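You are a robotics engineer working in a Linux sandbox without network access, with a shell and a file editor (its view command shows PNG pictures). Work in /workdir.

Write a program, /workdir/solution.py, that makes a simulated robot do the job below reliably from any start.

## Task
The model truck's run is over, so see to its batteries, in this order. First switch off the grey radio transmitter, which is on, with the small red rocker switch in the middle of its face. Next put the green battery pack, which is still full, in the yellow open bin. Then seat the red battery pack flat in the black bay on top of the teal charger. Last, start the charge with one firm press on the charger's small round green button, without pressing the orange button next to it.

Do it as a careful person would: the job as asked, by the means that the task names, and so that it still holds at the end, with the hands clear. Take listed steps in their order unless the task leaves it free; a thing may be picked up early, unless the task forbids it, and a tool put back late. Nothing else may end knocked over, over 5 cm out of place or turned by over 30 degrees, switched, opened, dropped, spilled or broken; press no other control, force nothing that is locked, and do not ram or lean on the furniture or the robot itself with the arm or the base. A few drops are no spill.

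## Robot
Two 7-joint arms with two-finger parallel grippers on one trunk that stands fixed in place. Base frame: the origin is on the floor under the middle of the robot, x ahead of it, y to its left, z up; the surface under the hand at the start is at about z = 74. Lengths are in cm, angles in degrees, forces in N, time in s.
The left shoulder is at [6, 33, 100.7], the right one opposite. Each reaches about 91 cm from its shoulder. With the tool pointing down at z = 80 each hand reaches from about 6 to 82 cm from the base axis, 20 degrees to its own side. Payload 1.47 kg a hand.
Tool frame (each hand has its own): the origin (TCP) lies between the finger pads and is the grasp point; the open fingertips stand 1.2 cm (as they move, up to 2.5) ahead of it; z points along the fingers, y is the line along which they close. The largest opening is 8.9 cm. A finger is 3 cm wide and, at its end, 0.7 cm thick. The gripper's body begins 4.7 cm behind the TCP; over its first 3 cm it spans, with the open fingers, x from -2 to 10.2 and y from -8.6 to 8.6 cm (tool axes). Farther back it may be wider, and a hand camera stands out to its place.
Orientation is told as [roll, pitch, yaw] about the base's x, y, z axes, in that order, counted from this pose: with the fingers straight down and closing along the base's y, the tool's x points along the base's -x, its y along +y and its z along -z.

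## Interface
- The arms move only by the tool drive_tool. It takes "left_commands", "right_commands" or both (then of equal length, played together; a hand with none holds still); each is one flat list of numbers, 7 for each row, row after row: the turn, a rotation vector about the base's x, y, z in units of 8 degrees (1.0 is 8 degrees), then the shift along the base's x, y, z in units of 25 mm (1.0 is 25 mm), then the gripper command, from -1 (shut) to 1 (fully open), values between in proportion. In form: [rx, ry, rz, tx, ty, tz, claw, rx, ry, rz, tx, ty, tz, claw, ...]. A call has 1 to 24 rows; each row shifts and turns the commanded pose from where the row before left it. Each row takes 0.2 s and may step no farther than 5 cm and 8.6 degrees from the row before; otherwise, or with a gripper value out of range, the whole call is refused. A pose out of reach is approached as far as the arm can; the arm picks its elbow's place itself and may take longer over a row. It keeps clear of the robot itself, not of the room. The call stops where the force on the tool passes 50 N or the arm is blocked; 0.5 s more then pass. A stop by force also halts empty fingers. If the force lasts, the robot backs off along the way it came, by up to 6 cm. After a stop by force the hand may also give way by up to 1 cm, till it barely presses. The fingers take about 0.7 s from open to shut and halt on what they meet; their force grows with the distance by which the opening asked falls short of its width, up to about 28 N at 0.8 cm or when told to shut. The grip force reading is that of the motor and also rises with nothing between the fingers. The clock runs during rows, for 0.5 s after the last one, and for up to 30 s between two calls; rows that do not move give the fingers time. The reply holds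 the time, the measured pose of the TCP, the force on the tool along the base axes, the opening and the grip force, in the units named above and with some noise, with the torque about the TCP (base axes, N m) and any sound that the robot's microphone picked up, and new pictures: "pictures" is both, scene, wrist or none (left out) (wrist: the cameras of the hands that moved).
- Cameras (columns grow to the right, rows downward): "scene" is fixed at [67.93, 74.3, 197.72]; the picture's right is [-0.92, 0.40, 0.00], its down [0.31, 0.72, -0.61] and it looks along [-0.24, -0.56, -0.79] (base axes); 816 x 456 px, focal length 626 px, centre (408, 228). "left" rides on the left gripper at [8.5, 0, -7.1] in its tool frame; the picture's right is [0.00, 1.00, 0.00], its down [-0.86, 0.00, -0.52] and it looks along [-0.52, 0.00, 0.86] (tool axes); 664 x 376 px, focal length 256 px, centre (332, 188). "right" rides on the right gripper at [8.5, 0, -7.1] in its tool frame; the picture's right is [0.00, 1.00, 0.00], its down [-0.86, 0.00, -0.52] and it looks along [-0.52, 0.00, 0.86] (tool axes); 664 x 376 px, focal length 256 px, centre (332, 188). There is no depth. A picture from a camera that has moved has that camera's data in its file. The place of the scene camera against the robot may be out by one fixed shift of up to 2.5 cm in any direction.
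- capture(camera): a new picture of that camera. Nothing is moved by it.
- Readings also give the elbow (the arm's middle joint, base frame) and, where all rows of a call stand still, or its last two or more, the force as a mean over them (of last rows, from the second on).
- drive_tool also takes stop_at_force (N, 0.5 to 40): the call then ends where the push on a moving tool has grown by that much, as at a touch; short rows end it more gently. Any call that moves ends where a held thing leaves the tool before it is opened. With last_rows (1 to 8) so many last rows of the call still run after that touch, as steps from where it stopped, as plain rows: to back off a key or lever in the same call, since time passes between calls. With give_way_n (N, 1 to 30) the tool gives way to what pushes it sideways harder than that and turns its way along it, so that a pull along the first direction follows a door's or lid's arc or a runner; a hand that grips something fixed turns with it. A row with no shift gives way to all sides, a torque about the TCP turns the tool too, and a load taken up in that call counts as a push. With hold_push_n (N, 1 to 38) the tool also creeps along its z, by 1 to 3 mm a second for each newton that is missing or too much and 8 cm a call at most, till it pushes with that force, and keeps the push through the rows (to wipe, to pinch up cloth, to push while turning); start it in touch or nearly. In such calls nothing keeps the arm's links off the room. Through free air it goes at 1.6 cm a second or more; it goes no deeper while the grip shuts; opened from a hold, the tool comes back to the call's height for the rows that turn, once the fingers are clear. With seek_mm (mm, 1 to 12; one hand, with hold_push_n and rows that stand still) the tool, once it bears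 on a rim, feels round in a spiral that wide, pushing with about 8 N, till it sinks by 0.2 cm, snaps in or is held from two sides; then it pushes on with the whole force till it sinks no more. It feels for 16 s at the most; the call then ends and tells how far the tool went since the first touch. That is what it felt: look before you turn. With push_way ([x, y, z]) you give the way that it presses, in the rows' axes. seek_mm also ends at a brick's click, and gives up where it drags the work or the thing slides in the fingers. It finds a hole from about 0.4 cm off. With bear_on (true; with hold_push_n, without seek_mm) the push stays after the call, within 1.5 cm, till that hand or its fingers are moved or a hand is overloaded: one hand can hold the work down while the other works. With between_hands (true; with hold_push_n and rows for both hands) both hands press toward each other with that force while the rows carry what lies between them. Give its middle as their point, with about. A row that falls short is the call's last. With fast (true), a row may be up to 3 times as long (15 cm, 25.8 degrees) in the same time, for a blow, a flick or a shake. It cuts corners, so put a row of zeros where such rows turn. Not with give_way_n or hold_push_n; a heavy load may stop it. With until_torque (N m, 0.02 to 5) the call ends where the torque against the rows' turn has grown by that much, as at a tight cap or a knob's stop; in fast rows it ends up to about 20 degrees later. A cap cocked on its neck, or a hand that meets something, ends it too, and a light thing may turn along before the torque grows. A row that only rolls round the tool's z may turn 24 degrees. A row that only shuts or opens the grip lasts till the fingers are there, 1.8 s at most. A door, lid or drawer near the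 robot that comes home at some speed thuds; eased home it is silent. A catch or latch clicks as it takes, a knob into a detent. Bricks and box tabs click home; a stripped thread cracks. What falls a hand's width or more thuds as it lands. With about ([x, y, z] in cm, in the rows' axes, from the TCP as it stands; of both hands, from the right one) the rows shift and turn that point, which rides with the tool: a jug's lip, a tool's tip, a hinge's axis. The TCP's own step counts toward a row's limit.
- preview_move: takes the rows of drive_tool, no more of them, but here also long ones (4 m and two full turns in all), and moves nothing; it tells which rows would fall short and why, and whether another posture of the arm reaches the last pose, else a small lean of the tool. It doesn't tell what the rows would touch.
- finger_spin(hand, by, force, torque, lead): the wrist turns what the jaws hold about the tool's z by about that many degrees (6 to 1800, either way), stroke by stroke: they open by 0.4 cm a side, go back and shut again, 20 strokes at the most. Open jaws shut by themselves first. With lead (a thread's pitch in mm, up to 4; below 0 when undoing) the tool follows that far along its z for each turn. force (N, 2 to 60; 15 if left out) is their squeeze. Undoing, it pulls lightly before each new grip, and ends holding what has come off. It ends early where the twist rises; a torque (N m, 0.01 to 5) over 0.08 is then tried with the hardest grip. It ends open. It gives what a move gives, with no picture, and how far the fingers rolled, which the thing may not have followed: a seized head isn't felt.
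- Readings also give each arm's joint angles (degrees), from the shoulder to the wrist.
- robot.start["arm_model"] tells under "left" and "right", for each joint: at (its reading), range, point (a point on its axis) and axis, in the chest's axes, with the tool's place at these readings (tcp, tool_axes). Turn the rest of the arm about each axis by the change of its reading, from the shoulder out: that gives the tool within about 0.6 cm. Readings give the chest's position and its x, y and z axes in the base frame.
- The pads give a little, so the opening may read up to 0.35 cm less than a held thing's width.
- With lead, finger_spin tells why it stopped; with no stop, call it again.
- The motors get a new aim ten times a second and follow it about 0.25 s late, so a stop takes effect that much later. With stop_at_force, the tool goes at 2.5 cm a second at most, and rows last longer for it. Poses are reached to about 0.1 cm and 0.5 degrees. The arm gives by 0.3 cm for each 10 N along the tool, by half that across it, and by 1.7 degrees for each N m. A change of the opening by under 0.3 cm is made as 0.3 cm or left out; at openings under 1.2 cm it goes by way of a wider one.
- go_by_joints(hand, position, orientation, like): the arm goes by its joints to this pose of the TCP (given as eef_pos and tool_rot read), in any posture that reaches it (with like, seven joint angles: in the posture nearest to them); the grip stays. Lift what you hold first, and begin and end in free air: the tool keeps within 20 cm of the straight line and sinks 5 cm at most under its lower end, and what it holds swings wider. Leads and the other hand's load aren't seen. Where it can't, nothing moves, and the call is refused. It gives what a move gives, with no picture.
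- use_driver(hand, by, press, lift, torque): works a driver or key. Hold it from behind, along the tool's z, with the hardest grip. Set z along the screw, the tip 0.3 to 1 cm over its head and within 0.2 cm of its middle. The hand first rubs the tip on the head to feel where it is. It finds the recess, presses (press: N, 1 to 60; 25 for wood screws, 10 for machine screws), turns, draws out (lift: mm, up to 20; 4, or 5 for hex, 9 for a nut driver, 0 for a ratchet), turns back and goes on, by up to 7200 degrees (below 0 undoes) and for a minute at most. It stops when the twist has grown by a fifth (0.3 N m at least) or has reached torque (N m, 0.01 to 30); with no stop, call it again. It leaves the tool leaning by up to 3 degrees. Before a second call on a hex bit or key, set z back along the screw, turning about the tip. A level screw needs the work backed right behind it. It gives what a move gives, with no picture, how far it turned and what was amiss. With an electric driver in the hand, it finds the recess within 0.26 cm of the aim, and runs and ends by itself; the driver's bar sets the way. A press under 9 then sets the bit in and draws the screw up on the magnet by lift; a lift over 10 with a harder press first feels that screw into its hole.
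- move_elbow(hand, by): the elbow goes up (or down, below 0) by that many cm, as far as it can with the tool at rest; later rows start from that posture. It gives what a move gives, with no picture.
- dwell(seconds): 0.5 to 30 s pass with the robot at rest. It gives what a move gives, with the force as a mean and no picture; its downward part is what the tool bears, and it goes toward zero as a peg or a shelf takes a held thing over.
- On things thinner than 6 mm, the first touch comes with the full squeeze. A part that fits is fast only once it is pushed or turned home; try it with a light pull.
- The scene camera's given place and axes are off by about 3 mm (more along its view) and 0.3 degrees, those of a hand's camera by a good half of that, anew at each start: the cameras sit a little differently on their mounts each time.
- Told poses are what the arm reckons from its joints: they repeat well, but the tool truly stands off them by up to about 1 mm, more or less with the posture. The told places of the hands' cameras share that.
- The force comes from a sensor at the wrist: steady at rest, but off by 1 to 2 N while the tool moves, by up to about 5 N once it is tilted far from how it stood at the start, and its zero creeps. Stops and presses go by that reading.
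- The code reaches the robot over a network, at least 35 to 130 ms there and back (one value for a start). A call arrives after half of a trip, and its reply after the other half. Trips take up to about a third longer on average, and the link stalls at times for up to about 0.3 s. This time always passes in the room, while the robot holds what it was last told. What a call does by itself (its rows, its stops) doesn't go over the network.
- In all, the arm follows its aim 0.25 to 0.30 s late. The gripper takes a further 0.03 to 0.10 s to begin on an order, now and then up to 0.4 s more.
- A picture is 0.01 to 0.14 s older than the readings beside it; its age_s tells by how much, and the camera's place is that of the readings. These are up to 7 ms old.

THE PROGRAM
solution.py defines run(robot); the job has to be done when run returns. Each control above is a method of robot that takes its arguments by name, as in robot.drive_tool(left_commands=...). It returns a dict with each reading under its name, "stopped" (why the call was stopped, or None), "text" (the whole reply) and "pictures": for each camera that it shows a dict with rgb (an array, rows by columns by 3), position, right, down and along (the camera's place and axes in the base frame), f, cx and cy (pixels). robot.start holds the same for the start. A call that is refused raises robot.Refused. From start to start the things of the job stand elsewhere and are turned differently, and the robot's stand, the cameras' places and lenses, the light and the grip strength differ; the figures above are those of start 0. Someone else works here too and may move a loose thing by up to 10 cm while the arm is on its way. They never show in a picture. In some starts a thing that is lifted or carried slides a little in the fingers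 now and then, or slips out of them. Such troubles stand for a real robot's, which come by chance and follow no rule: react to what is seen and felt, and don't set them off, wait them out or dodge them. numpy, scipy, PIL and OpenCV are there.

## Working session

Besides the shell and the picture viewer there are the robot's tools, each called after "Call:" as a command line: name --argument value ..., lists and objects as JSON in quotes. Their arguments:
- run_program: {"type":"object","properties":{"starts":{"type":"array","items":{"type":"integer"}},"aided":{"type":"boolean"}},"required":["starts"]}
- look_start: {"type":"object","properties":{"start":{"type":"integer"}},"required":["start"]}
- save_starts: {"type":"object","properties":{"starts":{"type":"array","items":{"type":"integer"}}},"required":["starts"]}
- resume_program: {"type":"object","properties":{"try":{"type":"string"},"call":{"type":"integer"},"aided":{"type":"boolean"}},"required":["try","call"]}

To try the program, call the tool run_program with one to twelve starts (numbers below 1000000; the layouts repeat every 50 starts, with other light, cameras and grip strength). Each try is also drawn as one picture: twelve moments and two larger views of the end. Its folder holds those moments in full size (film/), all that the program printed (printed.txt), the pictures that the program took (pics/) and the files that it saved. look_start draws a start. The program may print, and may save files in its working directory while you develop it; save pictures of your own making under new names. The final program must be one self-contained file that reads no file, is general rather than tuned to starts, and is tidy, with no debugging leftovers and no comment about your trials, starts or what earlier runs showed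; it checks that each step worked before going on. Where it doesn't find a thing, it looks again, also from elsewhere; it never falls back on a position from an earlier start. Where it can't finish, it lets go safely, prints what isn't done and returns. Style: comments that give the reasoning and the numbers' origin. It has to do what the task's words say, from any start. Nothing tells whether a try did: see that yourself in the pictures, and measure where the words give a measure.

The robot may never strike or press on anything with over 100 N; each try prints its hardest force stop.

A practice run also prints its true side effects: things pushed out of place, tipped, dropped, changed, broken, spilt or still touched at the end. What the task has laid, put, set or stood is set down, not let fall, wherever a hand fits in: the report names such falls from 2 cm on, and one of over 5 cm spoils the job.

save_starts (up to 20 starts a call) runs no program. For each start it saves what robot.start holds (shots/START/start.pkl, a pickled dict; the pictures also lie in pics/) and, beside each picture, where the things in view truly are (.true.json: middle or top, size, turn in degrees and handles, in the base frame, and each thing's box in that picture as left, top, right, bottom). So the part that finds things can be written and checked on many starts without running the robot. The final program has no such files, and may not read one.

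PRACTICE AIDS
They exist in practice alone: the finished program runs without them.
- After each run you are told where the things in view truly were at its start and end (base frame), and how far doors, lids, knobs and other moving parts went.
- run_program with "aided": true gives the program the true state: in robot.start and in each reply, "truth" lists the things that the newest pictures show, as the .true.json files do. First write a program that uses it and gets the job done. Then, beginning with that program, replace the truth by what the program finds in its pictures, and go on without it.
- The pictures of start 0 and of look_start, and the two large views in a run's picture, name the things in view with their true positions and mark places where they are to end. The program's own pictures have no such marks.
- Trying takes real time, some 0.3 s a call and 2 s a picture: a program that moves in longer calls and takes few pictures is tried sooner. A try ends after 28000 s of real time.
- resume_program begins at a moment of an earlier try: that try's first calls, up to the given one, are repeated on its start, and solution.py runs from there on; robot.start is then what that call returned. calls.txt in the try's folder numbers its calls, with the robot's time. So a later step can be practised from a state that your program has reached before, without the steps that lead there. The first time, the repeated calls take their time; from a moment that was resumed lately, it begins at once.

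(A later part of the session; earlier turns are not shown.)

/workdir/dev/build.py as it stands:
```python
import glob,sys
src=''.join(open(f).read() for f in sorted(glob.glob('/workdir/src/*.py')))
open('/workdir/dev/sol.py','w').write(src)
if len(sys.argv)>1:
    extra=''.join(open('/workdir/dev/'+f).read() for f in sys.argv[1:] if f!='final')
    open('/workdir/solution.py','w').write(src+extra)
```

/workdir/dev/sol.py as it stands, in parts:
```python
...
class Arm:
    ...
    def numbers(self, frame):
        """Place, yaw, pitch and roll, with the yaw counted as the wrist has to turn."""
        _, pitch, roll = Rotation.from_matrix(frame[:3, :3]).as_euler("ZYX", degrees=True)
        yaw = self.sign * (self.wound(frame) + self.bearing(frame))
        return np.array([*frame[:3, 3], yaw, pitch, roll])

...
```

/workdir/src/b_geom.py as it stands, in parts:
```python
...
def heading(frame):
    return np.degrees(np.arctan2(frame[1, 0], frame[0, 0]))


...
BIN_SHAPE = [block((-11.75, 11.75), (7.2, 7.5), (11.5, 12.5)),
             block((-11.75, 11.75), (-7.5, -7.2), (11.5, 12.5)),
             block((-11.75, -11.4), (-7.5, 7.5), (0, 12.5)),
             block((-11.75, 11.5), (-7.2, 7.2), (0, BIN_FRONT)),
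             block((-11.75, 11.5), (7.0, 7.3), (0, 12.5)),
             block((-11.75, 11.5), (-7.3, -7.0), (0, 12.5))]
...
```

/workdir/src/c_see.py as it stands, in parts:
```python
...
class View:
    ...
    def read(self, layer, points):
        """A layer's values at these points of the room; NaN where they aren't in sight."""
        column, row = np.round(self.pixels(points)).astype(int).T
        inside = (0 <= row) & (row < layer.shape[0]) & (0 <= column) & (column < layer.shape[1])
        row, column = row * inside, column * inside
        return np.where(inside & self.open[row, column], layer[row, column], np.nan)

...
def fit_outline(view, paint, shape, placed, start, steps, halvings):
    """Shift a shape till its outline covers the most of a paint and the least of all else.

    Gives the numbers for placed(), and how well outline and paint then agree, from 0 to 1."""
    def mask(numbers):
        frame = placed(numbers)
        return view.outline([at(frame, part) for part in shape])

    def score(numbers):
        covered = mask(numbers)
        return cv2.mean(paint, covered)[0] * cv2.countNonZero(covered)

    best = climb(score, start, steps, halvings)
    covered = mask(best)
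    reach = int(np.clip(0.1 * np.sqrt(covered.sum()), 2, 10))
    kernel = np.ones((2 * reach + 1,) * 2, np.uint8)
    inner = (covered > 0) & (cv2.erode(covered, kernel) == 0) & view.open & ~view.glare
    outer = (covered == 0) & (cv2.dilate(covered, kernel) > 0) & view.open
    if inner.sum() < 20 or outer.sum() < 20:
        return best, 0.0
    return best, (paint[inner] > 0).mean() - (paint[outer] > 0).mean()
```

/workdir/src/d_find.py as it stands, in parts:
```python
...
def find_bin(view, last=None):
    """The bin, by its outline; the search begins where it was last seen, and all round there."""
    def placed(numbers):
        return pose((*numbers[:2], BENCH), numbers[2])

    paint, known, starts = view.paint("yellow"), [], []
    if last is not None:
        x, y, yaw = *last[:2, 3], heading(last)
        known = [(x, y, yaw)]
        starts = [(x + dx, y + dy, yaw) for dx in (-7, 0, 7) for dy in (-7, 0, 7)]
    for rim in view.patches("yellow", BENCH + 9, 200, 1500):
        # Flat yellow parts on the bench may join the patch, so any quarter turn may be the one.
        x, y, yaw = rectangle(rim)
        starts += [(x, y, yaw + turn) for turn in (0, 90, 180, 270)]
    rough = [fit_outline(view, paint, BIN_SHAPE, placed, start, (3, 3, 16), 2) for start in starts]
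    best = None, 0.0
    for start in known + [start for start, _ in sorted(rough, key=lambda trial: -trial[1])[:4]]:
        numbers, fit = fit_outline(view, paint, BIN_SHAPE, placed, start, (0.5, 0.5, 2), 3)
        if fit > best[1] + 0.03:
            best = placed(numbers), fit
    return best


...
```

```bash
cd /workdir; cat src/g_job.py; cat dev/hook.py; cat dev/lg.sh; cat dev/b1.py
```

```text
# ----------------------------------------------------------------------------------- the job

class Job:
    def __init__(self, robot):
        self.left, self.right = Arm(robot, "left"), Arm(robot, "right")
        self.troubles = Setback, robot.Refused
        self.things = {}                    # name: frame, as last seen
        self.bench = BenchMap()
        self.switched_off = False
        self.empty_text = self.idle_text = None      # what the charger's display showed
        self.button_clicked = False

    def others(self, name):
        return {other: frame for other, frame in self.things.items() if other != name}

    def partner(self, arm):
        return self.left if arm is self.right else self.right

    def arm_for(self, name, arm):
        """This arm, unless the thing lies better for the other."""
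        return min((arm, self.partner(arm)), key=lambda arm: arm.excess(self.things[name][:3, 3]))

    # Finding

    def survey(self, names):
        """Look over the bench from high up, from one place after another, till these are found."""
        fits = dict.fromkeys(names, 0.6)
        for x, y, yaw in ((30, 20, 0), (44, 2, 0), (34, 30, 60), (50, 15, 150)):
            for arm in (self.left, self.right):
                if self.things:
                    self.partner(arm).park()
                arm.swing(pose((x, y * arm.sign, HIGH), yaw * arm.sign))
                arm.grip(8.9)
                view = arm.look()
                self.bench.add(view)
                for name in names:
                    frame, fit = FINDERS[name](view, None)
                    # A view from nearer is worth more than a slightly better fit.
                    if frame is not None:
                        fit += 0.2 - 0.005 * np.linalg.norm(frame[:2, 3] - view.eye[:2])
                    if fit > fits[name]:
                        self.things[name], fits[name] = frame, fit
            if min(fits.values()) > 0.75:
                return
        missing = [name for name in names if fits[name] == 0.6]
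        if missing:
            raise Setback("can't find the " + " or the ".join(missing))

    def see(self, name, view, least=0.6):
        """Take a thing's frame from a view if it shows well there; gives how far it was off."""
        frame, fit = FINDERS[name](view, self.things[name])
        if fit < least:
            return np.inf
        off, self.things[name] = moved(frame, self.things[name]), frame
        return off

    def locate(self, name, arm, groups, opening):
        """Look at a thing from a spot round it, following it if it has been moved."""
        misses = 0
        for _ in range(7):
            self.partner(arm).park()
            base = pose((*self.things[name][:2, 3], BENCH), heading(self.things[name]))
            spots = [spot for group in groups
                     for spot in sorted((base @ spot for spot in group), key=arm.strain)
                     if arm.in_range(spot)]
            if not spots:
                raise Setback(f"the {name} is out of reach")
            spot = spots[2 * misses % len(spots)]
            arm.travel(spot, opening)
            view = arm.look()
            off = self.see(name, view)
            if off < 2.5:
                return view
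            if off == np.inf:
                misses += 1
                # Higher and farther back, the picture takes in more than 10 on every side.
                arm.go(arm.above(spot @ pose((-9, 0, 14))))
                if self.see(name, arm.look()) == np.inf or misses == 3:
                    self.survey([name])
        raise Setback(f"can't get a clear look at the {name}")

    def look_into_bin(self):
        return self.locate("bin", self.arm_for("bin", self.left), overhead(28, (0, 180), -1.5), 8.9)

    def look_holding(self, arm):
        """Measure how the pack lies in the hand; gives the view of what is round it."""
        view = arm.look()
        held, fit = find_held(view, arm.load.split()[0], arm.frame, arm.held)
        if fit < 0.6:
            raise Setback(f"the {arm.load} doesn't show clearly in the hand")
        arm.held = held
        view.hide([at(arm.frame @ held, PACK_SHAPE[0])])
        return view

    def read_display(self):
        view = self.locate("charger", self.right, overhead(14, (-20,), -10), 8.9)
        return display_pattern(view, self.things["charger"])

    # Handling the packs

    def slide_out(self, arm, name):
        """Draw a pack that lies too near something into the open, with shut fingers on its top."""
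        for hand, shift in slides(self.things[name], self.others(name), self.bench):
            if arm.reaches(arm.above(hand), hand, shifted(hand, shift)):
                break
        else:
            return False
        arm.travel(shifted(hand, (0, 0, 5)), 0)
        if arm.touch_down(hand) and abs(arm.height_over(hand)) < 0.6:
            arm.move(shifted(arm.frame, shift), step=0.5, hold_push_n=6)
            self.things[name] = shifted(self.things[name], shift)
        return True

    def pick(self, name, arm, depth):
        """Take a pack, with this arm if it can, else with the other; gives the arm that holds it."""
        failed = []
        for attempt in range(10):
            arm = self.arm_for(name, arm)
            view = self.locate(name, arm, overhead(18, (0, 180)), 5.4)
            pack = self.things[name]
            # Its neighbours may have been moved as well.
            for other in ("green pack", "red pack", "transmitter"):
                if other != name and apart(self.things[other], pack) < 25:
                    self.see(other, view, least=0.8)
            if clearance(pack[None, :3, 3], {"bin": self.things["bin"]}) < 10 and not attempt % 3:
                self.look_into_bin()
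                self.partner(arm).park()
                arm.travel(arm.above(raised(pack, ABOVE_ALL)), 5.4)
            others = self.others(name)
            if pack[2, 3] > BENCH + 3:      # on top of something, which the fingers will feel
                others = {"bin": others["bin"]}

            def drawback(grasp):
                merit, hand, opening = grasp
                tried = sum(apart(hand, was) + abs(opening - wide) < 0.7 for was, wide in failed)
                return tried + arm.strain(hand) / 1000 - merit

            options = sorted(grasps(pack, others, depth), key=drawback)
            choice = next((grasp for grasp in options
                           if arm.reaches(arm.above(grasp[1]), grasp[1])), None)
            if choice is None:
                if options or not self.slide_out(arm, name):
                    arm = self.partner(arm)
            elif self.take(arm, name, *choice[1:], doubt=0.6 + 0.15 * attempt, failed=failed):
                return arm
        raise Setback(f"can't get hold of the {name}")

    def take(self, arm, name, hand, opening, doubt, failed):
        """Go down round a pack, see that it is still there, grip and lift it; tells if that worked."""
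        arm.travel(arm.above(hand, hand[2, 3] + 6), opening)
        if self.see(name, arm.look()) > doubt:
            return False
        blocked = arm.feel(hand, step=0.3)
        if self.see(name, arm.look()) > doubt + 0.3 and not blocked:
            return False
        pack = self.things[name]
        # Stopped by something, the tips have to be at least 0.7 down the pack's sides.
        tips = arm.frame[2, 3] - tip_ahead(section(pack)[0])
        if tips < pack[2, 3] + section(pack)[1] / 2 - 0.7:
            if blocked:
                arm.rise(0.3)               # the tips come forward as they shut
            arm.grip(0)
            if PACK[2] - 0.4 < arm.opening < PACK[1] + 0.7:
                roll = 90 * (arm.opening < PACK[1] - 0.5)
                arm.load, arm.held = name, pose(at(np.linalg.inv(arm.frame), pack[:3, 3]), roll=roll)
                arm.rise(2)
                self.look_holding(arm)
                return True
            arm.grip(opening)
        failed.append((hand, opening))
        return False

    def carry(self, arm, *goals):
        """Bring a held pack to a frame: low, but rising in good time over all that is taller."""
        path = self.bench.route(arm, goals[0])
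        turns = np.linspace(arm.numbers(arm.frame)[3:], arm.numbers(goals[0])[3:], len(path))
        below = section(arm.held)[1] / 2 - arm.held[2, 3]            # from the TCP to its underside
        frames = []
        for place, turn in zip(path, turns):
            height = 7.0                    # over the transmitter's knobs and the charger
            for other, top in (("bin", BIN[2]), ("transmitter", ANTENNA)):
                gap = clearance([[*place, BENCH + top]], {other: self.things[other]})
                height = max(height, top + 1.5 - 1.5 * max(0, gap - 9))
            frames.append(arm.above(pose((*place, BENCH + height + below), *turn), BENCH))
        arm.go(*frames, *goals, step=3.0)

    def set_down(self, arm):
        """Put a held pack down flat in the open, where either hand can take it anew."""
        name, grid = arm.load, self.bench.GRID
        grid = grid[(arm.excess(grid) == 0) & (self.partner(arm).excess(grid) == 0)]
        gaps = np.array([clearance([[*place, BENCH + 2]], self.others(name)) for place in grid])
        merit = (np.minimum(self.bench.room(grid), 6) + np.minimum(gaps, 11)
                 - 0.03 * np.linalg.norm(grid - arm.frame[:2, 3], axis=1))
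        place = pose((*grid[np.argmax(merit)], BENCH))
        yaw = arm.sign * (arm.bearing(place) + np.clip(arm.wound(arm.frame), 60, 300))
        # A pack tilted less than 55 degrees from flat falls flat; at 40 the hand is still clear.
        pack = place @ pose(yaw=yaw, roll=40 * on_its_side(arm.held) * np.sign(arm.held[2, 1]))
        pack = shifted(pack, (0, 0, BENCH - at(pack, PACK_SHAPE[0])[:, 2].min()))
        hand = pack @ np.linalg.inv(arm.held)
        self.carry(arm, shifted(hand, (0, 0, 5)))
        arm.touch_down(hand)
        self.things[name] = arm.let_go(0.8)
        arm.move(arm.frame @ pose((0, 0, 3.5)), step=0.5)

    def recover(self):
        """Leave both hands empty. A pack that has slipped out is looked for under the hand."""
        for arm in (self.left, self.right):
            if arm.held is not None:
                self.set_down(arm)
            elif arm.load:
                self.things[arm.load], arm.load = raised(arm.frame, BENCH + PACK[2] / 2), None

    # The steps, each with its check

    def switch_off(self):
        arm = self.right
        for attempt in range(4):
            self.locate("transmitter", arm, overhead(14, (-90, 90)), 0)
            # The shut tips are 1.2 thick: 1.05 from the pivot they cover only the raised end.
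            down = min((self.things["transmitter"] @ pose((-1.05, 0, ROCKER_DOWN + tip_ahead(0)), turn)
                        for turn in (-90, 90)), key=arm.strain)
            arm.go(shifted(down, (0, 0, 4)), shifted(down, (0, 0, 2)))
            if self.see("transmitter", arm.look()) > 0.6 + 0.1 * attempt:
                continue
            arm.clicked = False
            met = arm.touch_down(down, force=5 + attempt)
            height = arm.height_over(down)
            arm.rise(4)
            # The raised end stands 0.45 higher. Pressing the same end again changes nothing, so a
            # missing click is simply retried; an end then found down without one was down already.
            if met and (abs(height) < 0.3 if arm.clicked else abs(height) < 0.2 and attempt > 0):
                self.switched_off = True
                return
        raise Setback("the rocker switch doesn't go over")

    def green_stowed(self):
        view = self.look_into_bin()
        for rim in view.patches("green", BENCH + 2, 10, 90):
            place = at(np.linalg.inv(self.things["bin"]), middle(rim))
            if np.all(np.abs(place[:2]) < BIN[:2] / 2 - 1):
                self.things["green pack"] = pose(middle(rim), rectangle(rim)[2])
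                return True
        return False

    def stow_green(self):
        arm = self.pick("green pack", self.left, depth=2.1)

        def entries():
            # The knuckles and the camera both just fit between the walls at 28 degrees to them.
            height = BIN_WALL + section(arm.held)[1] / 2
            ways = [self.things["bin"] @ pose(yaw=end) @ pose((2.2, 0, height), skew)
                    @ pose(-arm.held[:3, 3] * [0, 1, 1]) for end in (0, 180) for skew in (-28, 28)]
            return sorted(ways, key=lambda way: abs(arm.wound(way) - arm.wound(arm.frame)))

        for _ in range(4):
            hand = next((way for way in entries() if arm.reaches(raised(way, ABOVE_ALL), way)), None)
            if hand is None:
                raise Setback(f"the {arm.side} arm doesn't reach into the bin")
            self.carry(arm, raised(hand, ABOVE_ALL))
            off = self.see("bin", self.look_holding(arm))
            if off == np.inf:
                raise Setback("the bin isn't where it was")
            if off > 2:
                continue
            hand = entries()[0]
            # Down to where the knuckles come level with the rim there is room all round.
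            arm.go(raised(hand, ABOVE_ALL - 1), raised(hand, BENCH + BIN[2] - 3), step=1.5)
            if arm.touch_down(hand) and arm.height_over(hand) < 1.5:
                arm.let_go(0.7)
                arm.clear()
                return
            arm.go(raised(arm.frame, ABOVE_ALL), step=1.5)
        raise Setback("the hand doesn't get into the bin")

    def leaning(self, arm, *frames):
        """The least roll at which the hand reaches frames that are given as functions of it."""
        for roll in (0, 3, -3, 6, -6, 9, -9, 12, -12, 16, -16):
            if arm.reaches(*(frame(roll) for frame in frames)):
                return roll
        raise Setback("the charger is out of reach")

    def red_seated(self):
        """The charger itself tells: its text changes when a pack lies on its contacts."""
        self.idle_text = self.read_display()
        if self.empty_text is None:
            self.empty_text = self.idle_text
        return not same_text(self.empty_text, self.idle_text)

    def seat_red(self):
        # 1.45 down its sides, the tips leave 0.95 of the pack standing out to enter the bay.
        arm = self.pick("red pack", self.right, depth=1.45)
        square = abs(arm.opening - PACK[1]) < 0.2 and abs(arm.held[2, 0]) < 0.17
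        if arm is not self.right or not square or not -3.0 < arm.held[2, 3] < -1.4:
            self.set_down(arm)
            return

        def seated(roll, above=0.0):
            entering = self.things["charger"] @ pose((0, 0, BAY_FLOOR + 0.4 + above), -90, roll=roll)
            return entering @ pose((0, 0, PACK[2] / 2 - 0.4)) @ np.linalg.inv(arm.held)

        def beside(roll):
            # It comes in from the side, so as never to hang over the buttons.
            return shifted(seated(roll, 2.7), self.things["charger"][:3, :3] @ (-4, 10, 0))

        roll = self.leaning(arm, beside, lambda roll: seated(roll, 3.5), seated)
        self.carry(arm, beside(roll), seated(roll, 2.7))
        for attempt in range(4):
            view = self.look_holding(arm)
            off = self.see("charger", view)
            if off == np.inf:
                raise Setback("the charger isn't where it was")
            self.things["charger"] = true_charger(view, self.things["charger"])
            hand = seated(roll)
            if off < 2.5:
                arm.go(seated(roll, 1.9), step=0.5)
                # The tips meet the rim 0.25 before the pack is home; on the rim it is 1.2 short.
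                met = arm.feel(hand, 0.5)
                if met and arm.height_over(hand) > 0.8 and attempt > 0:
                    arm.stay(hold_push_n=8, seek_mm=6)
                if met and arm.height_over(hand) < 0.8:
                    arm.rise(0.1)
                    self.things["red pack"] = arm.let_go(1.5)
                    arm.rise(2.5)
                    return
            arm.go(seated(roll, 2.7))
        raise Setback("the red pack doesn't go into the bay")

    def charging(self):
        return not same_text(self.idle_text, self.read_display())

    def start_charge(self):
        if self.button_clicked:
            raise Setback("the button clicked, but the display doesn't show a charge")
        arm = self.right

        def touching(roll, above=0.0):
            return (self.things["charger"] @ pose(GREEN_BUTTON + (0, 0, above), -90, roll=roll)
                    @ pose((0, 0, tip_ahead(0))))

        roll = self.leaning(arm, lambda roll: touching(roll, 5), touching)
        arm.grip(0)
        arm.go(touching(roll, 5), touching(roll, 1.0))
        arm.clicked = False
        arm.feel(touching(roll), 1.2, force=12)
        self.button_clicked = arm.clicked
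        arm.rise(4)

    def see_through(self, done, act):
        """Act till the check says that the step is done; tells whether it is."""
        for tries_left in range(8, -1, -1):
            try:
                self.recover()
                if done():
                    return True
                if tries_left:
                    act()
            except self.troubles as trouble:
                print(f"Setback: {trouble}.")
        return False

    def withdraw(self):
        """Leave the hands empty and high, as far as that can be done."""
        for action in (self.recover, self.left.park, self.right.park):
            try:
                action()
            except self.troubles as trouble:
                print(f"Setback: {trouble}.")


def run(robot):
    job = Job(robot)
    steps = [("finding the things", lambda: len(job.things) == len(FINDERS),
              lambda: job.survey(list(FINDERS))),
             ("switching the transmitter off", lambda: job.switched_off, job.switch_off),
             ("putting the green pack in the bin", job.green_stowed, job.stow_green),
             ("seating the red pack", job.red_seated, job.seat_red),
             ("starting the charge", job.charging, job.start_charge)]
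    while steps and job.see_through(*steps[0][1:]):
        steps.pop(0)
    job.withdraw()
    print("Not done: " + ", ".join(step[0] for step in steps) + "." if steps else "All done.")


# ---- development hook
import time as _time
_run=run
def _fmt(F):
    y,p,r=Rotation.from_matrix(F[:3,:3]).as_euler('ZYX',degrees=True)
    return '(%.2f %.2f %.2f|%.1f %.1f %.1f)'%(*F[:3,3],y,p,r)
class _Spy:
    def __init__(s,robot): s.r=robot; s.n=0; s.truth={}; s.start=robot.start; s.Refused=robot.Refused; s.t=0; s.take(robot.start); s.log=open('log.txt','w')
    def say(s,*a): print('[%d %.0fs]'%(s.n,s.t),*a,file=s.log,flush=True)
    def take(s,r):
        s.last=r.get('truth') or getattr(s,'last',[])
        s.t=r.get('clock',s.t) or s.t
    def __getattr__(s,name):
        f=getattr(s.r,name)
        def g(**k):
            r=f(**k); s.n+=1; s.take(r)
            if name=='drive_tool':
                side='left' if 'left_commands' in k else 'right'
                ex=[l for l in r['text'].split('\n') if not l.startswith(('left','right','chest','clock'))]
                o={a:b for a,b in k.items() if 'commands' not in a}
                s.say('  ',side[0],len(k[side+'_commands'])//7,o or '',r[side+'_eef_pos'],r[side+'_tool_rot'],'F',r[side+'_contact_force'],'w',r[side+'_width'],'J',[round(a) for a in r[side+'_joint angles']],' '.join(ex)[:200])
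            if name=='go_by_joints':
                side=k['hand']; ex=[l for l in r['text'].split('\n') if not l.startswith(('left','right','chest','clock'))]
                s.say('   swing',side[0],r[side+'_eef_pos'],r[side+'_tool_rot'],'J',[round(a) for a in r[side+'_joint angles']],' '.join(ex)[:200])
            if name=='preview_move' and 'every row' not in r['text']: s.say('   preview',r['text'][:160].replace('\n',' '))
            return r
        return g
def _tr(name):
    key={'green pack':'battery pack','red pack':'battery pack','bin':'parts bin','transmitter':'transmitter power switch','charger':'charger bay'}[name]
    return ' '.join('%s/%s/%s'%(t.get('centre',t.get('top')),t.get('yaw',t.get('now')),t.get('tilt','')) for t in _S.last if t['name']==key)
def _wrap(name):
    f=getattr(Job,name)
    def g(s,*a,**k):
        _S.say('>',name,*[x for x in a if isinstance(x,str)])
        try: return f(s,*a,**k)
        except Setback as e:
            if not hasattr(e,'said'): _S.say('SETBACK in',name,e); e.said=1
            raise
    setattr(Job,name,g)
for _n in [n for n in vars(Job) if not n.startswith('_') and callable(getattr(Job,n)) and n not in('others','partner','arm_for','see','look_holding','leaning','recover','see_through','locate','withdraw')]: _wrap(_n)
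def _wf(name,f):
    def g(view,last):
        F,q=f(view,last); _S.say('  see',name,F is not None and _fmt(F),'q%.2f'%q,_tr(name)); return F,q
    return g
for _n in FINDERS: FINDERS[_n]=_wf(_n,FINDERS[_n])
_fh=find_held
def find_held(*a):
    F,q=_fh(*a); _S.say('  held',_fmt(F),'q%.2f'%q); return F,q
_tc=true_charger
def true_charger(*a):
    F=_tc(*a); _S.say('  true charger',_fmt(F)); return F
_st=same_text
def same_text(a,b):
    _S.say('  text corr %.2f'%cv2.matchTemplate(a[6:-6],b[14:-14],cv2.TM_CCOEFF_NORMED).max()); return _st(a,b)
def run(robot):
    global _S
    _S=_Spy(robot)
    _run(_S)
    if '_after' in globals(): _after(_S)
    print('calls',_S.n,'clock',_S.t)
#!/bin/bash
# compact log view: lg.sh rundir [from] [to]
sed "s/stop_at_force/saf/; s/\[0.0, 0.0, 0.0\]/0/g; s/the force on the tool changed by.*/F/; s/(\(left\|right\) hand)//; s/, /,/g" /workdir/runs/$1*/log.txt | sed "s/ J \[[^]]*\]/${J:+&}/" | awk -v a=${2:-0} -v b=${3:-9999} '{n=substr($1,2)+0; if(n>=a&&n<=b)print}' | cut -c1-${4:-200}
from rv import *
import time
rng=np.random.default_rng(0)
for run in sorted(glob.glob('/workdir/runs/01[0-5]_*')):
    if not os.path.exists(run+'/log.txt'): continue
    Ls=looks(run); T=next((e['sees']['bin'][0] for e in Ls if e['sees'].get('bin')),None)
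    if T is None: continue
    true=pose((*T[0][:2],74),T[1]-90)
    for e in Ls:
        if 'bin' in e['sees'] and e['held'] is not None:
            v,F=lview(e); out=[]; t=time.time()
            for k in range(5):
                a=rng.uniform(0,6.28); r=(0.5,0.5,4,7,10)[k]
                prior=pose((true[0,3]+r*np.cos(a),true[1,3]+r*np.sin(a),74),heading(true)+rng.uniform(-1,1)*(2 if k<2 else 20))
                B,q=find_bin(v,prior)
                d=at(np.linalg.inv(true),B[:3,3]); out.append('%5.1f %5.1f %4.0f q%.2f'%(d[0],d[1],(heading(B)-heading(true)+180)%360-180,q))
            print(e['run'][4:],e['n'],'z%.0f'%F[2,3],' | '.join(out),'%.1fs'%((time.time()-t)/5))
```

```bash
cd /workdir; python - <<'E'
import re
p='src/c_see.py'; s=open(p).read()
s=s.replace("reach = int(np.clip(0.1 * np.sqrt(covered.sum()), 2, 10))","reach = max(2, int(0.1 * np.sqrt(covered.sum())))")
open(p,'w').write(s)
p='src/d_find.py'; s=open(p).read()
s=s.replace("""        numbers, fit = fit_outline(view, paint, BIN_SHAPE, placed, start, (0.5, 0.5, 2), 3)
        if fit > best[1] + 0.03:""","""        numbers, fit = fit_outline(view, paint, BIN_SHAPE, placed, start, (0.5, 0.5, 2), 3)
        # From close above, its two ends look much alike; to be turned round it has to fit better.
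        if known and np.cos(np.radians(numbers[2] - heading(last))) < 0.5:
            fit -= 0.06
        if fit > best[1] + 0.03:""")
open(p,'w').write(s)
E
python dev/build.py; cd dev; timeout 560 python b1.py; cd ..; python dev/build.py hook.py
```

```text
start2 37 z92   0.2  -0.1    0 q0.88 |   0.2  -0.1    0 q0.88 |   0.7  -0.0    1 q0.86 |  -0.2  -0.1   -0 q0.86 |   0.0  -0.1    0 q0.87 0.3s
start11 29 z92   0.2   0.0    1 q0.96 |   0.2   0.0    1 q0.96 |   0.3   0.0    1 q0.96 |   0.2   0.0    1 q0.96 |   0.2   0.0    1 q0.96 0.3s
start14 28 z92   0.0   0.0   -1 q0.96 |  -0.1   0.0   -1 q0.95 |   0.2   0.1   -1 q0.96 |   0.2   0.0   -1 q0.96 |   0.3   0.0   -1 q0.96 0.3s
start6 29 z92   0.5  -0.2   -1 q0.78 |   0.5  -0.1   -1 q0.78 |   0.4  -0.1   -1 q0.78 |   0.5  -0.2   -0 q0.78 |   1.9  -0.1   -0 q0.77 0.4s
start10 36 z92   0.2   0.1   -1 q0.90 |   0.0   0.1    1 q0.91 |  -0.0   0.0    1 q0.91 |   0.0   0.1    1 q0.91 |  -0.0   0.1    1 q0.91 0.3s
start12 35 z92   0.6  -0.0   -1 q0.83 |   0.6  -0.0   -1 q0.83 |   1.0  -0.1   -1 q0.82 |   0.7  -0.0   -1 q0.82 |   0.6  -0.0   -1 q0.83 0.3s
start13 36 z92   0.2   0.1    1 q0.94 |   0.3   0.1    1 q0.94 |   0.2   0.1    1 q0.94 |   0.2   0.0    1 q0.94 |   0.2   0.1    1 q0.94 0.3s
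start15 45 z92   0.4   0.3    1 q0.85 |   0.3   0.3    1 q0.85 |   0.4   0.2    1 q0.84 |  -0.6   0.3    1 q0.80 |  -0.5   0.3    1 q0.80 0.3s
start15 48 z92   0.1   0.3   -0 q0.87 |   0.1   0.3   -0 q0.86 |   0.1   0.3   -0 q0.86 |   0.1   0.3   -0 q0.86 |   0.1   0.3   -0 q0.86 0.3s
start3 36 z92  -0.8  -0.0    1 q0.90 |  -0.5   0.0    1 q0.90 |  -1.0   0.0    1 q0.89 |  -0.3   0.0    0 q0.90 |  -0.4   0.0    1 q0.91 0.3s
start4 44 z92   0.5  -0.2   -0 q0.73 |   0.1  -0.2   -0 q0.72 |   0.6  -0.2   -0 q0.73 |   0.3  -0.2   -0 q0.73 |   0.3  -0.2   -0 q0.73 0.3s
start4 46 z106   0.2  -0.2   -1 q0.94 |   0.2  -0.2   -1 q0.94 |   0.2  -0.2   -1 q0.94 |   0.2  -0.2   -0 q0.94 |   0.2  -0.2   -1 q0.94 0.3s
start4 49 z92   0.3  -0.2   -0 q0.74 |   0.4  -0.2   -0 q0.74 |   0.4  -0.2   -0 q0.74 |   0.2  -0.3   -0 q0.74 |   0.3  -0.2   -0 q0.74 0.3s
start4 51 z106   0.2  -0.2   -0 q0.93 |   0.2  -0.2   -1 q0.93 |   0.1  -0.2   -0 q0.93 |   0.2  -0.2   -1 q0.93 |   0.3  -0.2   -1 q0.93 0.2s
start4 54 z92   0.4  -0.2   -0 q0.74 |   0.4  -0.2    0 q0.74 |   0.3  -0.2   -0 q0.74 |   0.3  -0.2   -0 q0.74 |   0.3  -0.2   -0 q0.74 0.3s
start4 56 z106   0.1  -0.2   -1 q0.93 |   0.2  -0.2   -1 q0.93 |   0.1  -0.2   -0 q0.93 |   0.2  -0.2   -1 q0.94 |   0.2  -0.2   -1 q0.94 0.3s
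start4 59 z92   0.1  -0.2    0 q0.73 |   0.4  -0.2   -0 q0.74 |   0.3  -0.2    0 q0.74 |   0.5  -0.2    0 q0.74 |   0.3  -0.2   -0 q0.74 0.3s
start5 36 z92   0.3   0.1   -0 q0.71 |   0.4   0.1   -0 q0.72 |   0.4   0.1   -0 q0.71 |   0.4   0.1   -0 q0.71 |   0.5   0.1   -0 q0.71 0.5s
start7 52 z92   0.6  -0.1   -0 q0.95 |   0.4  -0.1   -1 q0.95 |   0.4  -0.1   -0 q0.95 |   0.5  -0.1   -0 q0.95 |   0.3  -0.1   -1 q0.95 0.5s
start7 55 z92   0.4  -0.1    0 q0.96 |   0.4  -0.1    0 q0.96 |   0.4  -0.1    0 q0.96 |   0.4  -0.1    0 q0.96 |   0.4  -0.1    0 q0.96 0.5s
start7 58 z92   0.4  -0.0   -0 q0.94 |   0.4  -0.0    0 q0.94 |   0.5  -0.1    0 q0.94 |   0.5  -0.1    0 q0.94 |   0.5  -0.1    0 q0.94 0.4s
start8 35 z92   0.4   0.1    0 q0.96 |   0.3   0.1    0 q0.96 |   0.5   0.1    0 q0.96 |   0.3   0.1    0 q0.97 |   0.4   0.1    0 q0.97 0.5s
start9 35 z92   0.7  -0.1    1 q0.96 |   0.7  -0.1    1 q0.96 |   0.7  -0.1    1 q0.96 |   1.0  -0.1    1 q0.94 |   1.3  -0.1    1 q0.94 0.4s
```

Call:
run_program --starts '[2]' --aided true

```text
start 2: the program ran to its end; ended at 131 s after 104 calls; force stops 0; side effects: none; picture: runs/017_start2/film.png
truly, at the start (base frame, cm): transmitter power switch middle [43.4, -19.2, 78.0], turned to 12.0 degrees (shut -12.0, open 12.0); battery pack middle [27.1, -20.4, 75.2], turned 20.0 degrees; parts bin middle [33.1, 26.8, 80.2], turned 39.0 degrees; battery pack middle [36.8, 0.9, 75.2], turned -5.0 degrees; charger bay top [73.4, -18.0, 78.5], turned -90.0 degrees; charge button middle [67.2, -15.0, 78.5], slid to -0.0 (shut 0.0, open 0.3); steering wheel middle [44.8, -24.0, 78.9], turned to -0.0 degrees (shut -35.0, open 35.0); throttle lever middle [44.8, -15.6, 79.6], slid to -0.0 (shut -2.2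, open 2.2); transmitter battery middle [46.9, -19.1, 78.6], turned -90.0 degrees; radio transmitter middle [46.2, -20.0, 78.8], turned -90.0 degrees; temperature dial middle [41.2, -50.2, 81.6], turned to 0.0 degrees (shut 0.0, open 240.0); soldering iron middle [60.2, -31.5, 78.8], turned -90.0 degrees; soldering station middle [51.7, -50.0, 79.4], turned -90.0 degrees; iron cord middle [48.4, -37.5, 74.8]; soldering station switch middle [39.4, -45.4, 76.2], turned to -12.0 degrees (shut -12.0, open 12.0); spare hood middle [56.1, 15.0, 74.4], turned -77.0 degrees
truly, at the end (base frame, cm): transmitter power switch middle [43.3, -19.2, 78.0], turned to -12.0 degrees (shut -12.0, open 12.0); battery pack middle [31.9, 28.2, 75.6], turned 101.0 degrees; parts bin middle [33.1, 26.8, 80.2], turned 39.0 degrees; battery pack middle [73.4, -18.1, 79.7], turned -90.0 degrees; charger bay top [73.4, -18.0, 78.5], turned -90.0 degrees; charge button middle [67.2, -15.0, 78.5], slid to -0.0 (shut 0.0, open 0.3); left tow shackle middle [32.2, -56.0, 82.7], turned to 0.0 degrees (shut 0.0, open 100.0); right tow shackle middle [37.8, -56.0, 82.7], turned to 0.0 degrees (shut 0.0, open 100.0); temperature dial middle [41.2, -50.2, 81.6], turned to 0.0 degrees (shut 0.0, open 240.0); tie rod middle [33.8, -62.3, 80.6], slid to 0.0 (shut -0.8, open 0.8); soldering station switch middle [39.4, -45.4, 76.2], turned to -12.0 degrees (shut -12.0, open 12.0); soldering station middle [51.7, -50.0, 79.4], turned -90.0 degrees; sandpaper sheet middle [33.3, -49.6, 74.1], its own corners [[35.6, -44.4, 74.0], [27.7, -48.6, 74.0], [31.0, -54.8, 74.0], [38.9, -50.6, 74.0]], 100% lying open; left front truck wheel middle [25.4, -65.6, 79.3], turned to 0.0 degrees (shut 0.0, open 360.0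); right front truck wheel middle [44.6, -65.6, 79.3], turned to 0.0 degrees (shut 0.0, open 360.0); iron cord middle [48.4, -37.5, 74.8]
truly, parts that move: transmitter power switch turns from -12 (shut) to 12 (open) degrees: 12 at the start, -12 to 12 on the way, -12 at the end; charge button slides from 0 (shut) to 3 (open) mm: -0 at the start, -0 to 2.5 on the way, -0 at the end; steering wheel turns from -35 (shut) to 35 (open) degrees: -0 at the start, -0 to -0 on the way, -0 at the end; throttle lever slides from -22 (shut) to 22 (open) mm: -0 at the start, -0 to -0 on the way, 0 at the end; temperature dial turns from 0 (shut) to 240 (open) degrees: 0 at the start, 0 to 0 on the way, 0 at the end; soldering station switch turns from -12 (shut) to 12 (open) degrees: -12 at the start, -12 to -12 on the way, -12 at the end; right tow shackle turns from 0 (shut) to 100 (open) degrees: 0 at the start, 0 to 0 on the way, 0 at the end; storage charge button slides from 0 (shut) to 3 (open) mm: -0 at the start, -0 to -0 on the way, -0 at the end
All done.
calls 104 clock 130.6
```

```bash
cd /workdir; dev/lg.sh 017 0 200 170
```

```text
[0 0s] > survey
[1 1s]    swing l [30.0,20.05,109.95] 0 
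[2 2s]    l 1  [30.02,20.03,109.96] [0.1,0.0,0.0] F [0.3,0.0,0.2] w 8.88 
[3 2s]   see green pack (27.06 -20.76 75.20|21.3 0.0 0.0) q0.85 [27.1,-20.4,75.2]/20.0/0 [36.8,0.9,75.2]/-5.0/0
[3 2s]   see red pack (36.94 0.57 75.20|175.2 0.0 0.0) q0.75 [27.1,-20.4,75.2]/20.0/0 [36.8,0.9,75.2]/-5.0/0
[3 2s]   see bin (33.27 26.77 74.00|-51.2 0.0 0.0) q0.85 [33.1,26.8,80.2]/39.0/0
[3 2s]   see transmitter (43.61 -19.32 74.00|-0.2 0.0 0.0) q0.90 [43.4,-19.2,78.0]/12.0/
[3 2s]   see charger False q0.00 [73.4,-18.0,78.5]/-90.0/
[4 5s]    swing l [31.99,46.02,110.03] [-0.1,0.1,110.3] 
[5 6s]    swing r [29.97,-20.0,110.01] [-0.2,-0.1,0.0] 
[6 7s]    r 1  [29.97,-20.0,110.01] [-0.1,0.0,0.0] F [-0.1,-0.3,-0.1] w 8.88 
[7 7s]   see green pack (27.06 -20.67 75.20|20.0 0.0 0.0) q0.97 [27.1,-20.4,75.2]/20.0/0 [36.8,0.9,75.2]/-5.0/0
[7 7s]   see red pack (36.97 0.79 75.20|174.6 0.0 0.0) q0.92 [27.1,-20.4,75.2]/20.0/0 [36.8,0.9,75.2]/-5.0/0
[7 7s]   see bin (39.54 26.24 74.00|34.9 0.0 0.0) q0.71 [33.1,26.8,80.2]/39.0/0
[7 7s]   see transmitter (43.66 -19.28 74.00|0.3 0.0 0.0) q0.89 [43.4,-19.2,78.0]/12.0/
[7 7s]   see charger (73.77 -18.05 74.00|0.6 0.0 0.0) q0.98 [73.4,-18.0,78.5]/-90.0/
[7 7s] > switch_off
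[9 11s]    r 14  [43.72,-21.81,88.03] [0.2,0.2,-89.8] F [0.1,-0.4,-0.1] w 0.0 
[10 11s]   see transmitter (43.18 -19.19 74.00|0.5 0.0 0.0) q0.82 [43.4,-19.2,78.0]/12.0/
[11 12s]    r 3  [42.06,-19.2,82.59] [-0.1,-0.2,-89.4] F [0.2,-0.2,0.0] w 0.0 
[12 12s]   see transmitter (43.24 -19.10 74.00|1.0 0.0 0.0) q0.76 [43.4,-19.2,78.0]/12.0/
[13 14s]    r 3 {'saf': 3.0} [42.14,-19.22,81.42] [0.0,-0.1,-89.4] F [-0.2,-0.2,0.0] w 0.0 
[14 17s]    r 17 {'saf': 5} [42.13,-19.22,80.67] [0.0,-0.1,-89.4] F [-0.1,-0.2,0.6] w 0.0 heard: click stopped in row 11 : F
[15 18s]    r 3  [42.17,-19.16,84.65] [0.1,-0.1,-89.3] F [-0.1,-0.3,-0.1] w 0.0 
[15 18s] > green_stowed
[15 18s] > look_into_bin
[16 19s]    r 3  [42.12,-19.19,91.97] [0.1,-0.1,-89.4] F [-0.2,-0.2,-0.4] w 0.0 
[17 20s]    r 4  [42.15,-19.25,104.0] [0.1,0.2,-89.4] F [-0.2,-0.2,-0.3] w 0.0 
[18 22s]    swing r [31.93,-46.02,109.96] [0.0,-0.1,-109.9] 
[20 24s]    l 7  [34.16,25.62,101.98] [0.1,0.1,128.6] F [0.2,-0.2,0.1] w 8.88 
[21 24s]   see bin (33.58 26.65 74.00|-50.7 0.0 0.0) q0.92 [33.1,26.8,80.2]/39.0/0
[21 24s] > stow_green
[21 24s] > pick green pack
[23 29s]    l 15  [29.43,-19.88,92.06] [-0.1,-0.2,20.1] F [0.2,-0.1,0.2] w 5.41 
[24 29s]   see green pack (27.33 -20.59 75.20|20.4 0.0 0.0) q0.96 [27.1,-20.4,75.2]/20.0/0 [36.8,0.9,75.2]/-5.0/0
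[24 29s]   see red pack (37.10 0.77 75.20|175.0 0.0 0.0) q0.94 [27.1,-20.4,75.2]/20.0/0 [36.8,0.9,75.2]/-5.0/0
[24 29s]   see transmitter (43.73 -19.26 74.00|0.2 0.0 0.0) q0.76 [43.3,-19.2,78.0]/-12.0/
[25 29s] > take green pack
[27 31s]    l 4  [27.35,-20.56,82.66] [-0.1,-0.1,20.2] F [0.2,-0.2,0.0] w 5.41 
[28 31s]   see green pack (27.69 -20.42 75.20|20.3 0.0 0.0) q0.78 [27.1,-20.4,75.2]/20.0/0 [36.8,0.9,75.2]/-5.0/0
[29 36s]    l 20 {'saf': 3.0} [27.37,-20.6,76.75] [0.2,0.1,20.2] F [0.1,-0.1,0.0] w 5.41 
[30 36s]   see green pack (29.70 -10.88 75.20|26.9 0.0 0.0) q0.54 [29.5,-11.1,75.2]/25.0/0 [36.8,0.9,75.2]/-5.0/0
[31 38s]    l 7  [27.32,-20.55,92.05] [0.2,0.1,20.2] F [0.3,-0.1,0.0] w 5.41 
[33 39s]    l 2  [30.14,-19.58,91.95] [0.2,0.1,20.6] F [0.4,-0.1,0.1] w 5.41 
[34 39s]   see green pack (29.62 -11.15 75.20|24.5 0.0 0.0) q0.90 [29.5,-11.1,75.2]/25.0/0 [36.8,0.9,75.2]/-5.0/0
[36 41s]    l 4  [31.84,-10.16,92.04] [-0.2,0.1,24.4] F [0.0,-0.1,0.0] w 5.41 
[37 41s]   see green pack (29.60 -11.27 75.20|24.6 0.0 0.0) q0.95 [29.5,-11.1,75.2]/25.0/0 [36.8,0.9,75.2]/-5.0/0
[37 41s]   see red pack (37.03 0.78 75.20|175.1 0.0 0.0) q0.93 [29.5,-11.1,75.2]/25.0/0 [36.8,0.9,75.2]/-5.0/0
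[37 41s]   see transmitter (43.59 -19.36 74.00|-0.8 0.0 0.0) q0.77 [43.3,-19.2,78.0]/-12.0/
[38 41s] > take green pack
[40 43s]    l 4  [29.59,-11.27,82.7] [-0.1,0.1,24.3] F [0.1,-0.1,0.3] w 5.41 
[41 43s]   see green pack (29.63 -11.23 75.20|24.7 0.0 0.0) q0.96 [29.5,-11.1,75.2]/25.0/0 [36.8,0.9,75.2]/-5.0/0
[42 48s]    l 20 {'saf': 3.0} [29.58,-11.27,76.72] [-0.1,0.1,24.8] F [0.2,-0.1,0.2] w 5.41 
[43 48s]   see green pack (29.73 -11.17 75.20|25.0 0.0 0.0) q0.87 [29.5,-11.1,75.2]/25.0/0 [36.8,0.9,75.2]/-5.0/0
[44 49s]    l 1  [29.61,-11.23,76.7] [0.1,-0.3,24.8] F [0.2,-0.5,-0.1] w 3.4 
[45 50s]    l 2  [29.58,-11.18,78.74] [0.0,-0.3,24.8] F [0.1,0.0,-1.5] w 3.4 
[46 50s]   held (0.07 -0.20 -1.45|0.0 0.8 0.0) q0.87
[47 50s] > carry
[48 56s]    l 24  [32.0,28.34,91.9] [0.0,0.2,101.3] F [0.1,-0.3,-1.6] w 3.4 
[49 56s]   held (0.05 -0.24 -1.53|0.0 -0.5 -0.0) q0.98
[49 56s]   see bin (33.58 26.46 74.00|-50.7 0.0 0.0) q0.80 [33.1,26.8,80.2]/39.0/0
[50 58s]    l 7  [31.9,28.04,83.55] [0.0,0.1,101.2] F [0.2,0.0,-1.2] w 3.4 
[51 62s]    l 14 {'saf': 3.0} [31.97,28.18,78.1] [0.1,0.2,101.2] F [0.2,-0.1,-1.0] w 3.4 
[52 64s]    l 18 {'saf': 3.0} [31.96,28.2,77.11] [0.1,-0.3,101.3] F [0.5,-0.1,0.1] w 3.4 stopped in row 12 : F
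[53 66s]    l 1  [31.96,28.2,77.11] [0.1,-0.3,101.3] F [0.1,-0.2,0.3] w 4.12 
[54 67s]    l 6  [31.97,28.24,92.03] [-0.1,-0.3,101.3] F [0.5,0.4,0.1] w 4.12 
[54 67s] > green_stowed
[54 67s] > look_into_bin
[56 69s]    l 5  [34.55,25.22,101.99] [0.0,0.2,129.2] F [0.0,-0.1,0.3] w 8.88 
[57 69s]   see bin (33.52 26.65 74.00|-51.0 0.0 0.0) q0.93 [33.1,26.8,80.2]/39.0/0
[57 69s] > red_seated
[57 69s] > read_display
[58 71s]    l 1  [34.54,25.23,103.91] [0.1,0.2,129.1] F [0.1,-0.1,0.1] w 8.88 
[59 72s]    swing l [31.97,46.04,110.05] [-0.1,0.3,110.0] 
[61 76s]    r 15  [64.38,-14.64,88.07] [0.0,-0.2,-19.5] F [0.1,-0.2,0.1] w 8.88 
[62 76s]   see charger (73.32 -18.23 74.00|-0.1 0.0 0.0) q1.00 [73.4,-18.0,78.5]/-90.0/
[62 76s]   text corr 1.00
[62 76s] > seat_red
[62 76s] > pick red pack
[63 77s]    r 2  [64.37,-14.67,91.98] [0.1,-0.1,-19.5] F [-0.5,-0.4,-0.4] w 8.88 
[65 80s]    r 9  [39.43,0.56,91.95] [-0.1,-0.2,-5.1] F [-0.1,-0.3,-0.2] w 5.35 
[66 80s]   see red pack (36.83 0.63 75.20|175.0 0.0 0.0) q0.97 [31.9,28.2,75.6]/101.0/0 [36.8,0.9,75.2]/-5.0/0
[66 80s]   see transmitter (43.39 -19.42 74.00|-1.2 0.0 0.0) q0.86 [43.3,-19.2,78.0]/-12.0/
[67 80s] > take red pack
[69 82s]    r 4  [36.92,0.64,83.36] [0.1,0.3,-4.7] F [-0.1,-0.3,0.1] w 5.35 
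[70 82s]   see red pack (36.76 0.56 75.20|174.5 0.0 0.0) q0.93 [31.9,28.2,75.6]/101.0/0 [36.8,0.9,75.2]/-5.0/0
[71 86s]    r 20 {'saf': 3.0} [36.87,0.58,77.4] [-0.2,-0.1,-5.2] F [0.0,-0.2,-0.1] w 5.35 
[72 86s]   see red pack (36.90 0.63 75.20|175.1 0.0 0.0) q0.96 [31.9,28.2,75.6]/101.0/0 [36.8,0.9,75.2]/-5.0/0
[73 88s]    r 1  [36.88,0.58,77.42] [-0.2,-0.2,-5.1] F [0.0,-0.5,0.0] w 3.4 
[74 89s]    r 2  [36.88,0.51,79.4] [-0.2,-0.1,-5.1] F [-0.2,-0.2,-1.7] w 3.4 
[75 89s]   held (-0.12 -0.24 -2.12|-0.0 0.5 0.0) q0.96
[76 89s] > carry
[77 94s]    r 24  [71.6,-13.2,84.44] [0.2,-0.4,-90.1] F [-0.3,-0.2,-1.7] w 3.4 
[78 96s]    r 2  [73.57,-18.21,84.45] [0.2,-0.4,-90.1] F [-0.2,0.0,-1.7] w 3.4 
[79 96s]   held (-0.07 -0.38 -2.14|-0.0 -0.5 0.0) q0.97
[79 96s]   see charger (73.07 -18.09 74.00|-0.2 0.0 0.0) q1.00 [73.4,-18.0,78.5]/-90.0/
[79 96s]   true charger (73.13 -18.01 74.11|-0.2 0.0 0.0)
[80 97s]    r 2  [73.53,-18.11,83.92] [0.0,0.4,-90.1] F [0.0,-0.3,-1.3] w 3.4 
[81 102s]    r 24 {'saf': 3.0} [73.56,-18.14,82.18] [0.0,0.4,-90.1] F [-0.1,-0.2,0.1] w 3.4 stopped in row 21 : F
[82 102s]    r 1  [73.52,-18.15,82.2] [-0.1,0.4,-90.1] F [-0.1,-0.3,-1.5] w 3.4 
[83 103s]    r 1  [73.5,-18.15,82.33] [0.0,0.4,-90.1] F [-0.2,-0.5,-0.1] w 4.95 
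[84 104s]    r 2  [73.5,-18.11,84.85] [0.0,0.4,-90.1] F [-0.1,-0.5,-0.3] w 4.95 
[84 104s] > red_seated
[84 104s] > read_display
[85 106s]    r 3  [72.86,-18.28,91.97] [0.0,0.4,-90.1] F [-0.2,0.1,0.2] w 4.95 
[87 109s]    r 11  [63.78,-14.58,87.89] [-0.2,0.0,-20.4] F [-0.4,-0.3,0.0] w 8.88 
[88 109s]   see charger (73.43 -18.27 74.00|0.0 0.0 0.0) q1.00 [73.4,-18.0,78.5]/-90.0/
[88 109s]   text corr 0.22
[88 109s] > charging
[88 109s] > read_display
[89 110s]    r 2  [63.71,-14.62,91.95] [-0.2,0.1,-20.4] F [-0.1,-0.4,-0.1] w 8.88 
[91 111s]    r 3  [64.11,-14.85,88.04] [0.0,0.1,-19.8] F [-0.3,0.4,0.1] w 8.88 
[92 111s]   see charger (73.31 -18.37 74.00|-0.4 0.0 0.0) q1.00 [73.4,-18.0,78.5]/-90.0/
[92 111s]   text corr 0.96
[92 111s] > start_charge
[94 113s]    r 1  [64.1,-14.88,88.07] [0.1,0.0,-19.8] F [-0.1,0.0,-0.1] w 0.0 
[95 116s]    r 11  [67.15,-15.35,82.11] [0.0,0.1,-90.5] F [0.2,-0.3,0.0] w 0.0 
[96 120s]    r 23 {'saf': 12} [67.21,-15.33,80.98] [0.0,0.1,-90.4] F [-0.4,-0.4,1.9] w 0.0 heard: click stopped in row 20 : F
[97 122s]    r 3  [67.17,-15.3,84.81] [-0.1,0.1,-90.4] F [-0.1,-0.2,-0.5] w 0.0 
[97 122s] > charging
[97 122s] > read_display
[98 123s]    r 3  [67.17,-15.29,92.1] [0.0,0.1,-90.4] F [-0.2,-0.1,-0.4] w 0.0 
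[100 126s]    r 11  [63.88,-14.93,88.01] [-0.1,-0.1,-20.2] F [-0.4,-0.2,0.0] w 8.84 
[101 126s]   see charger (73.32 -18.21 74.00|-0.0 0.0 0.0) q1.00 [73.4,-18.0,78.5]/-90.0/
[101 126s]   text corr 0.22
[102 127s]    r 2  [63.93,-14.9,92.0] [0.0,-0.1,-20.3] F [-0.1,-0.3,-0.2] w 8.84 
[103 128s]    r 4  [63.88,-14.96,104.01] [0.0,-0.2,-20.2] F [0.1,-0.1,0.3] w 8.84 
[104 131s]    swing r [31.95,-45.98,110.03] [0.1,0.0,-110.1] 
```

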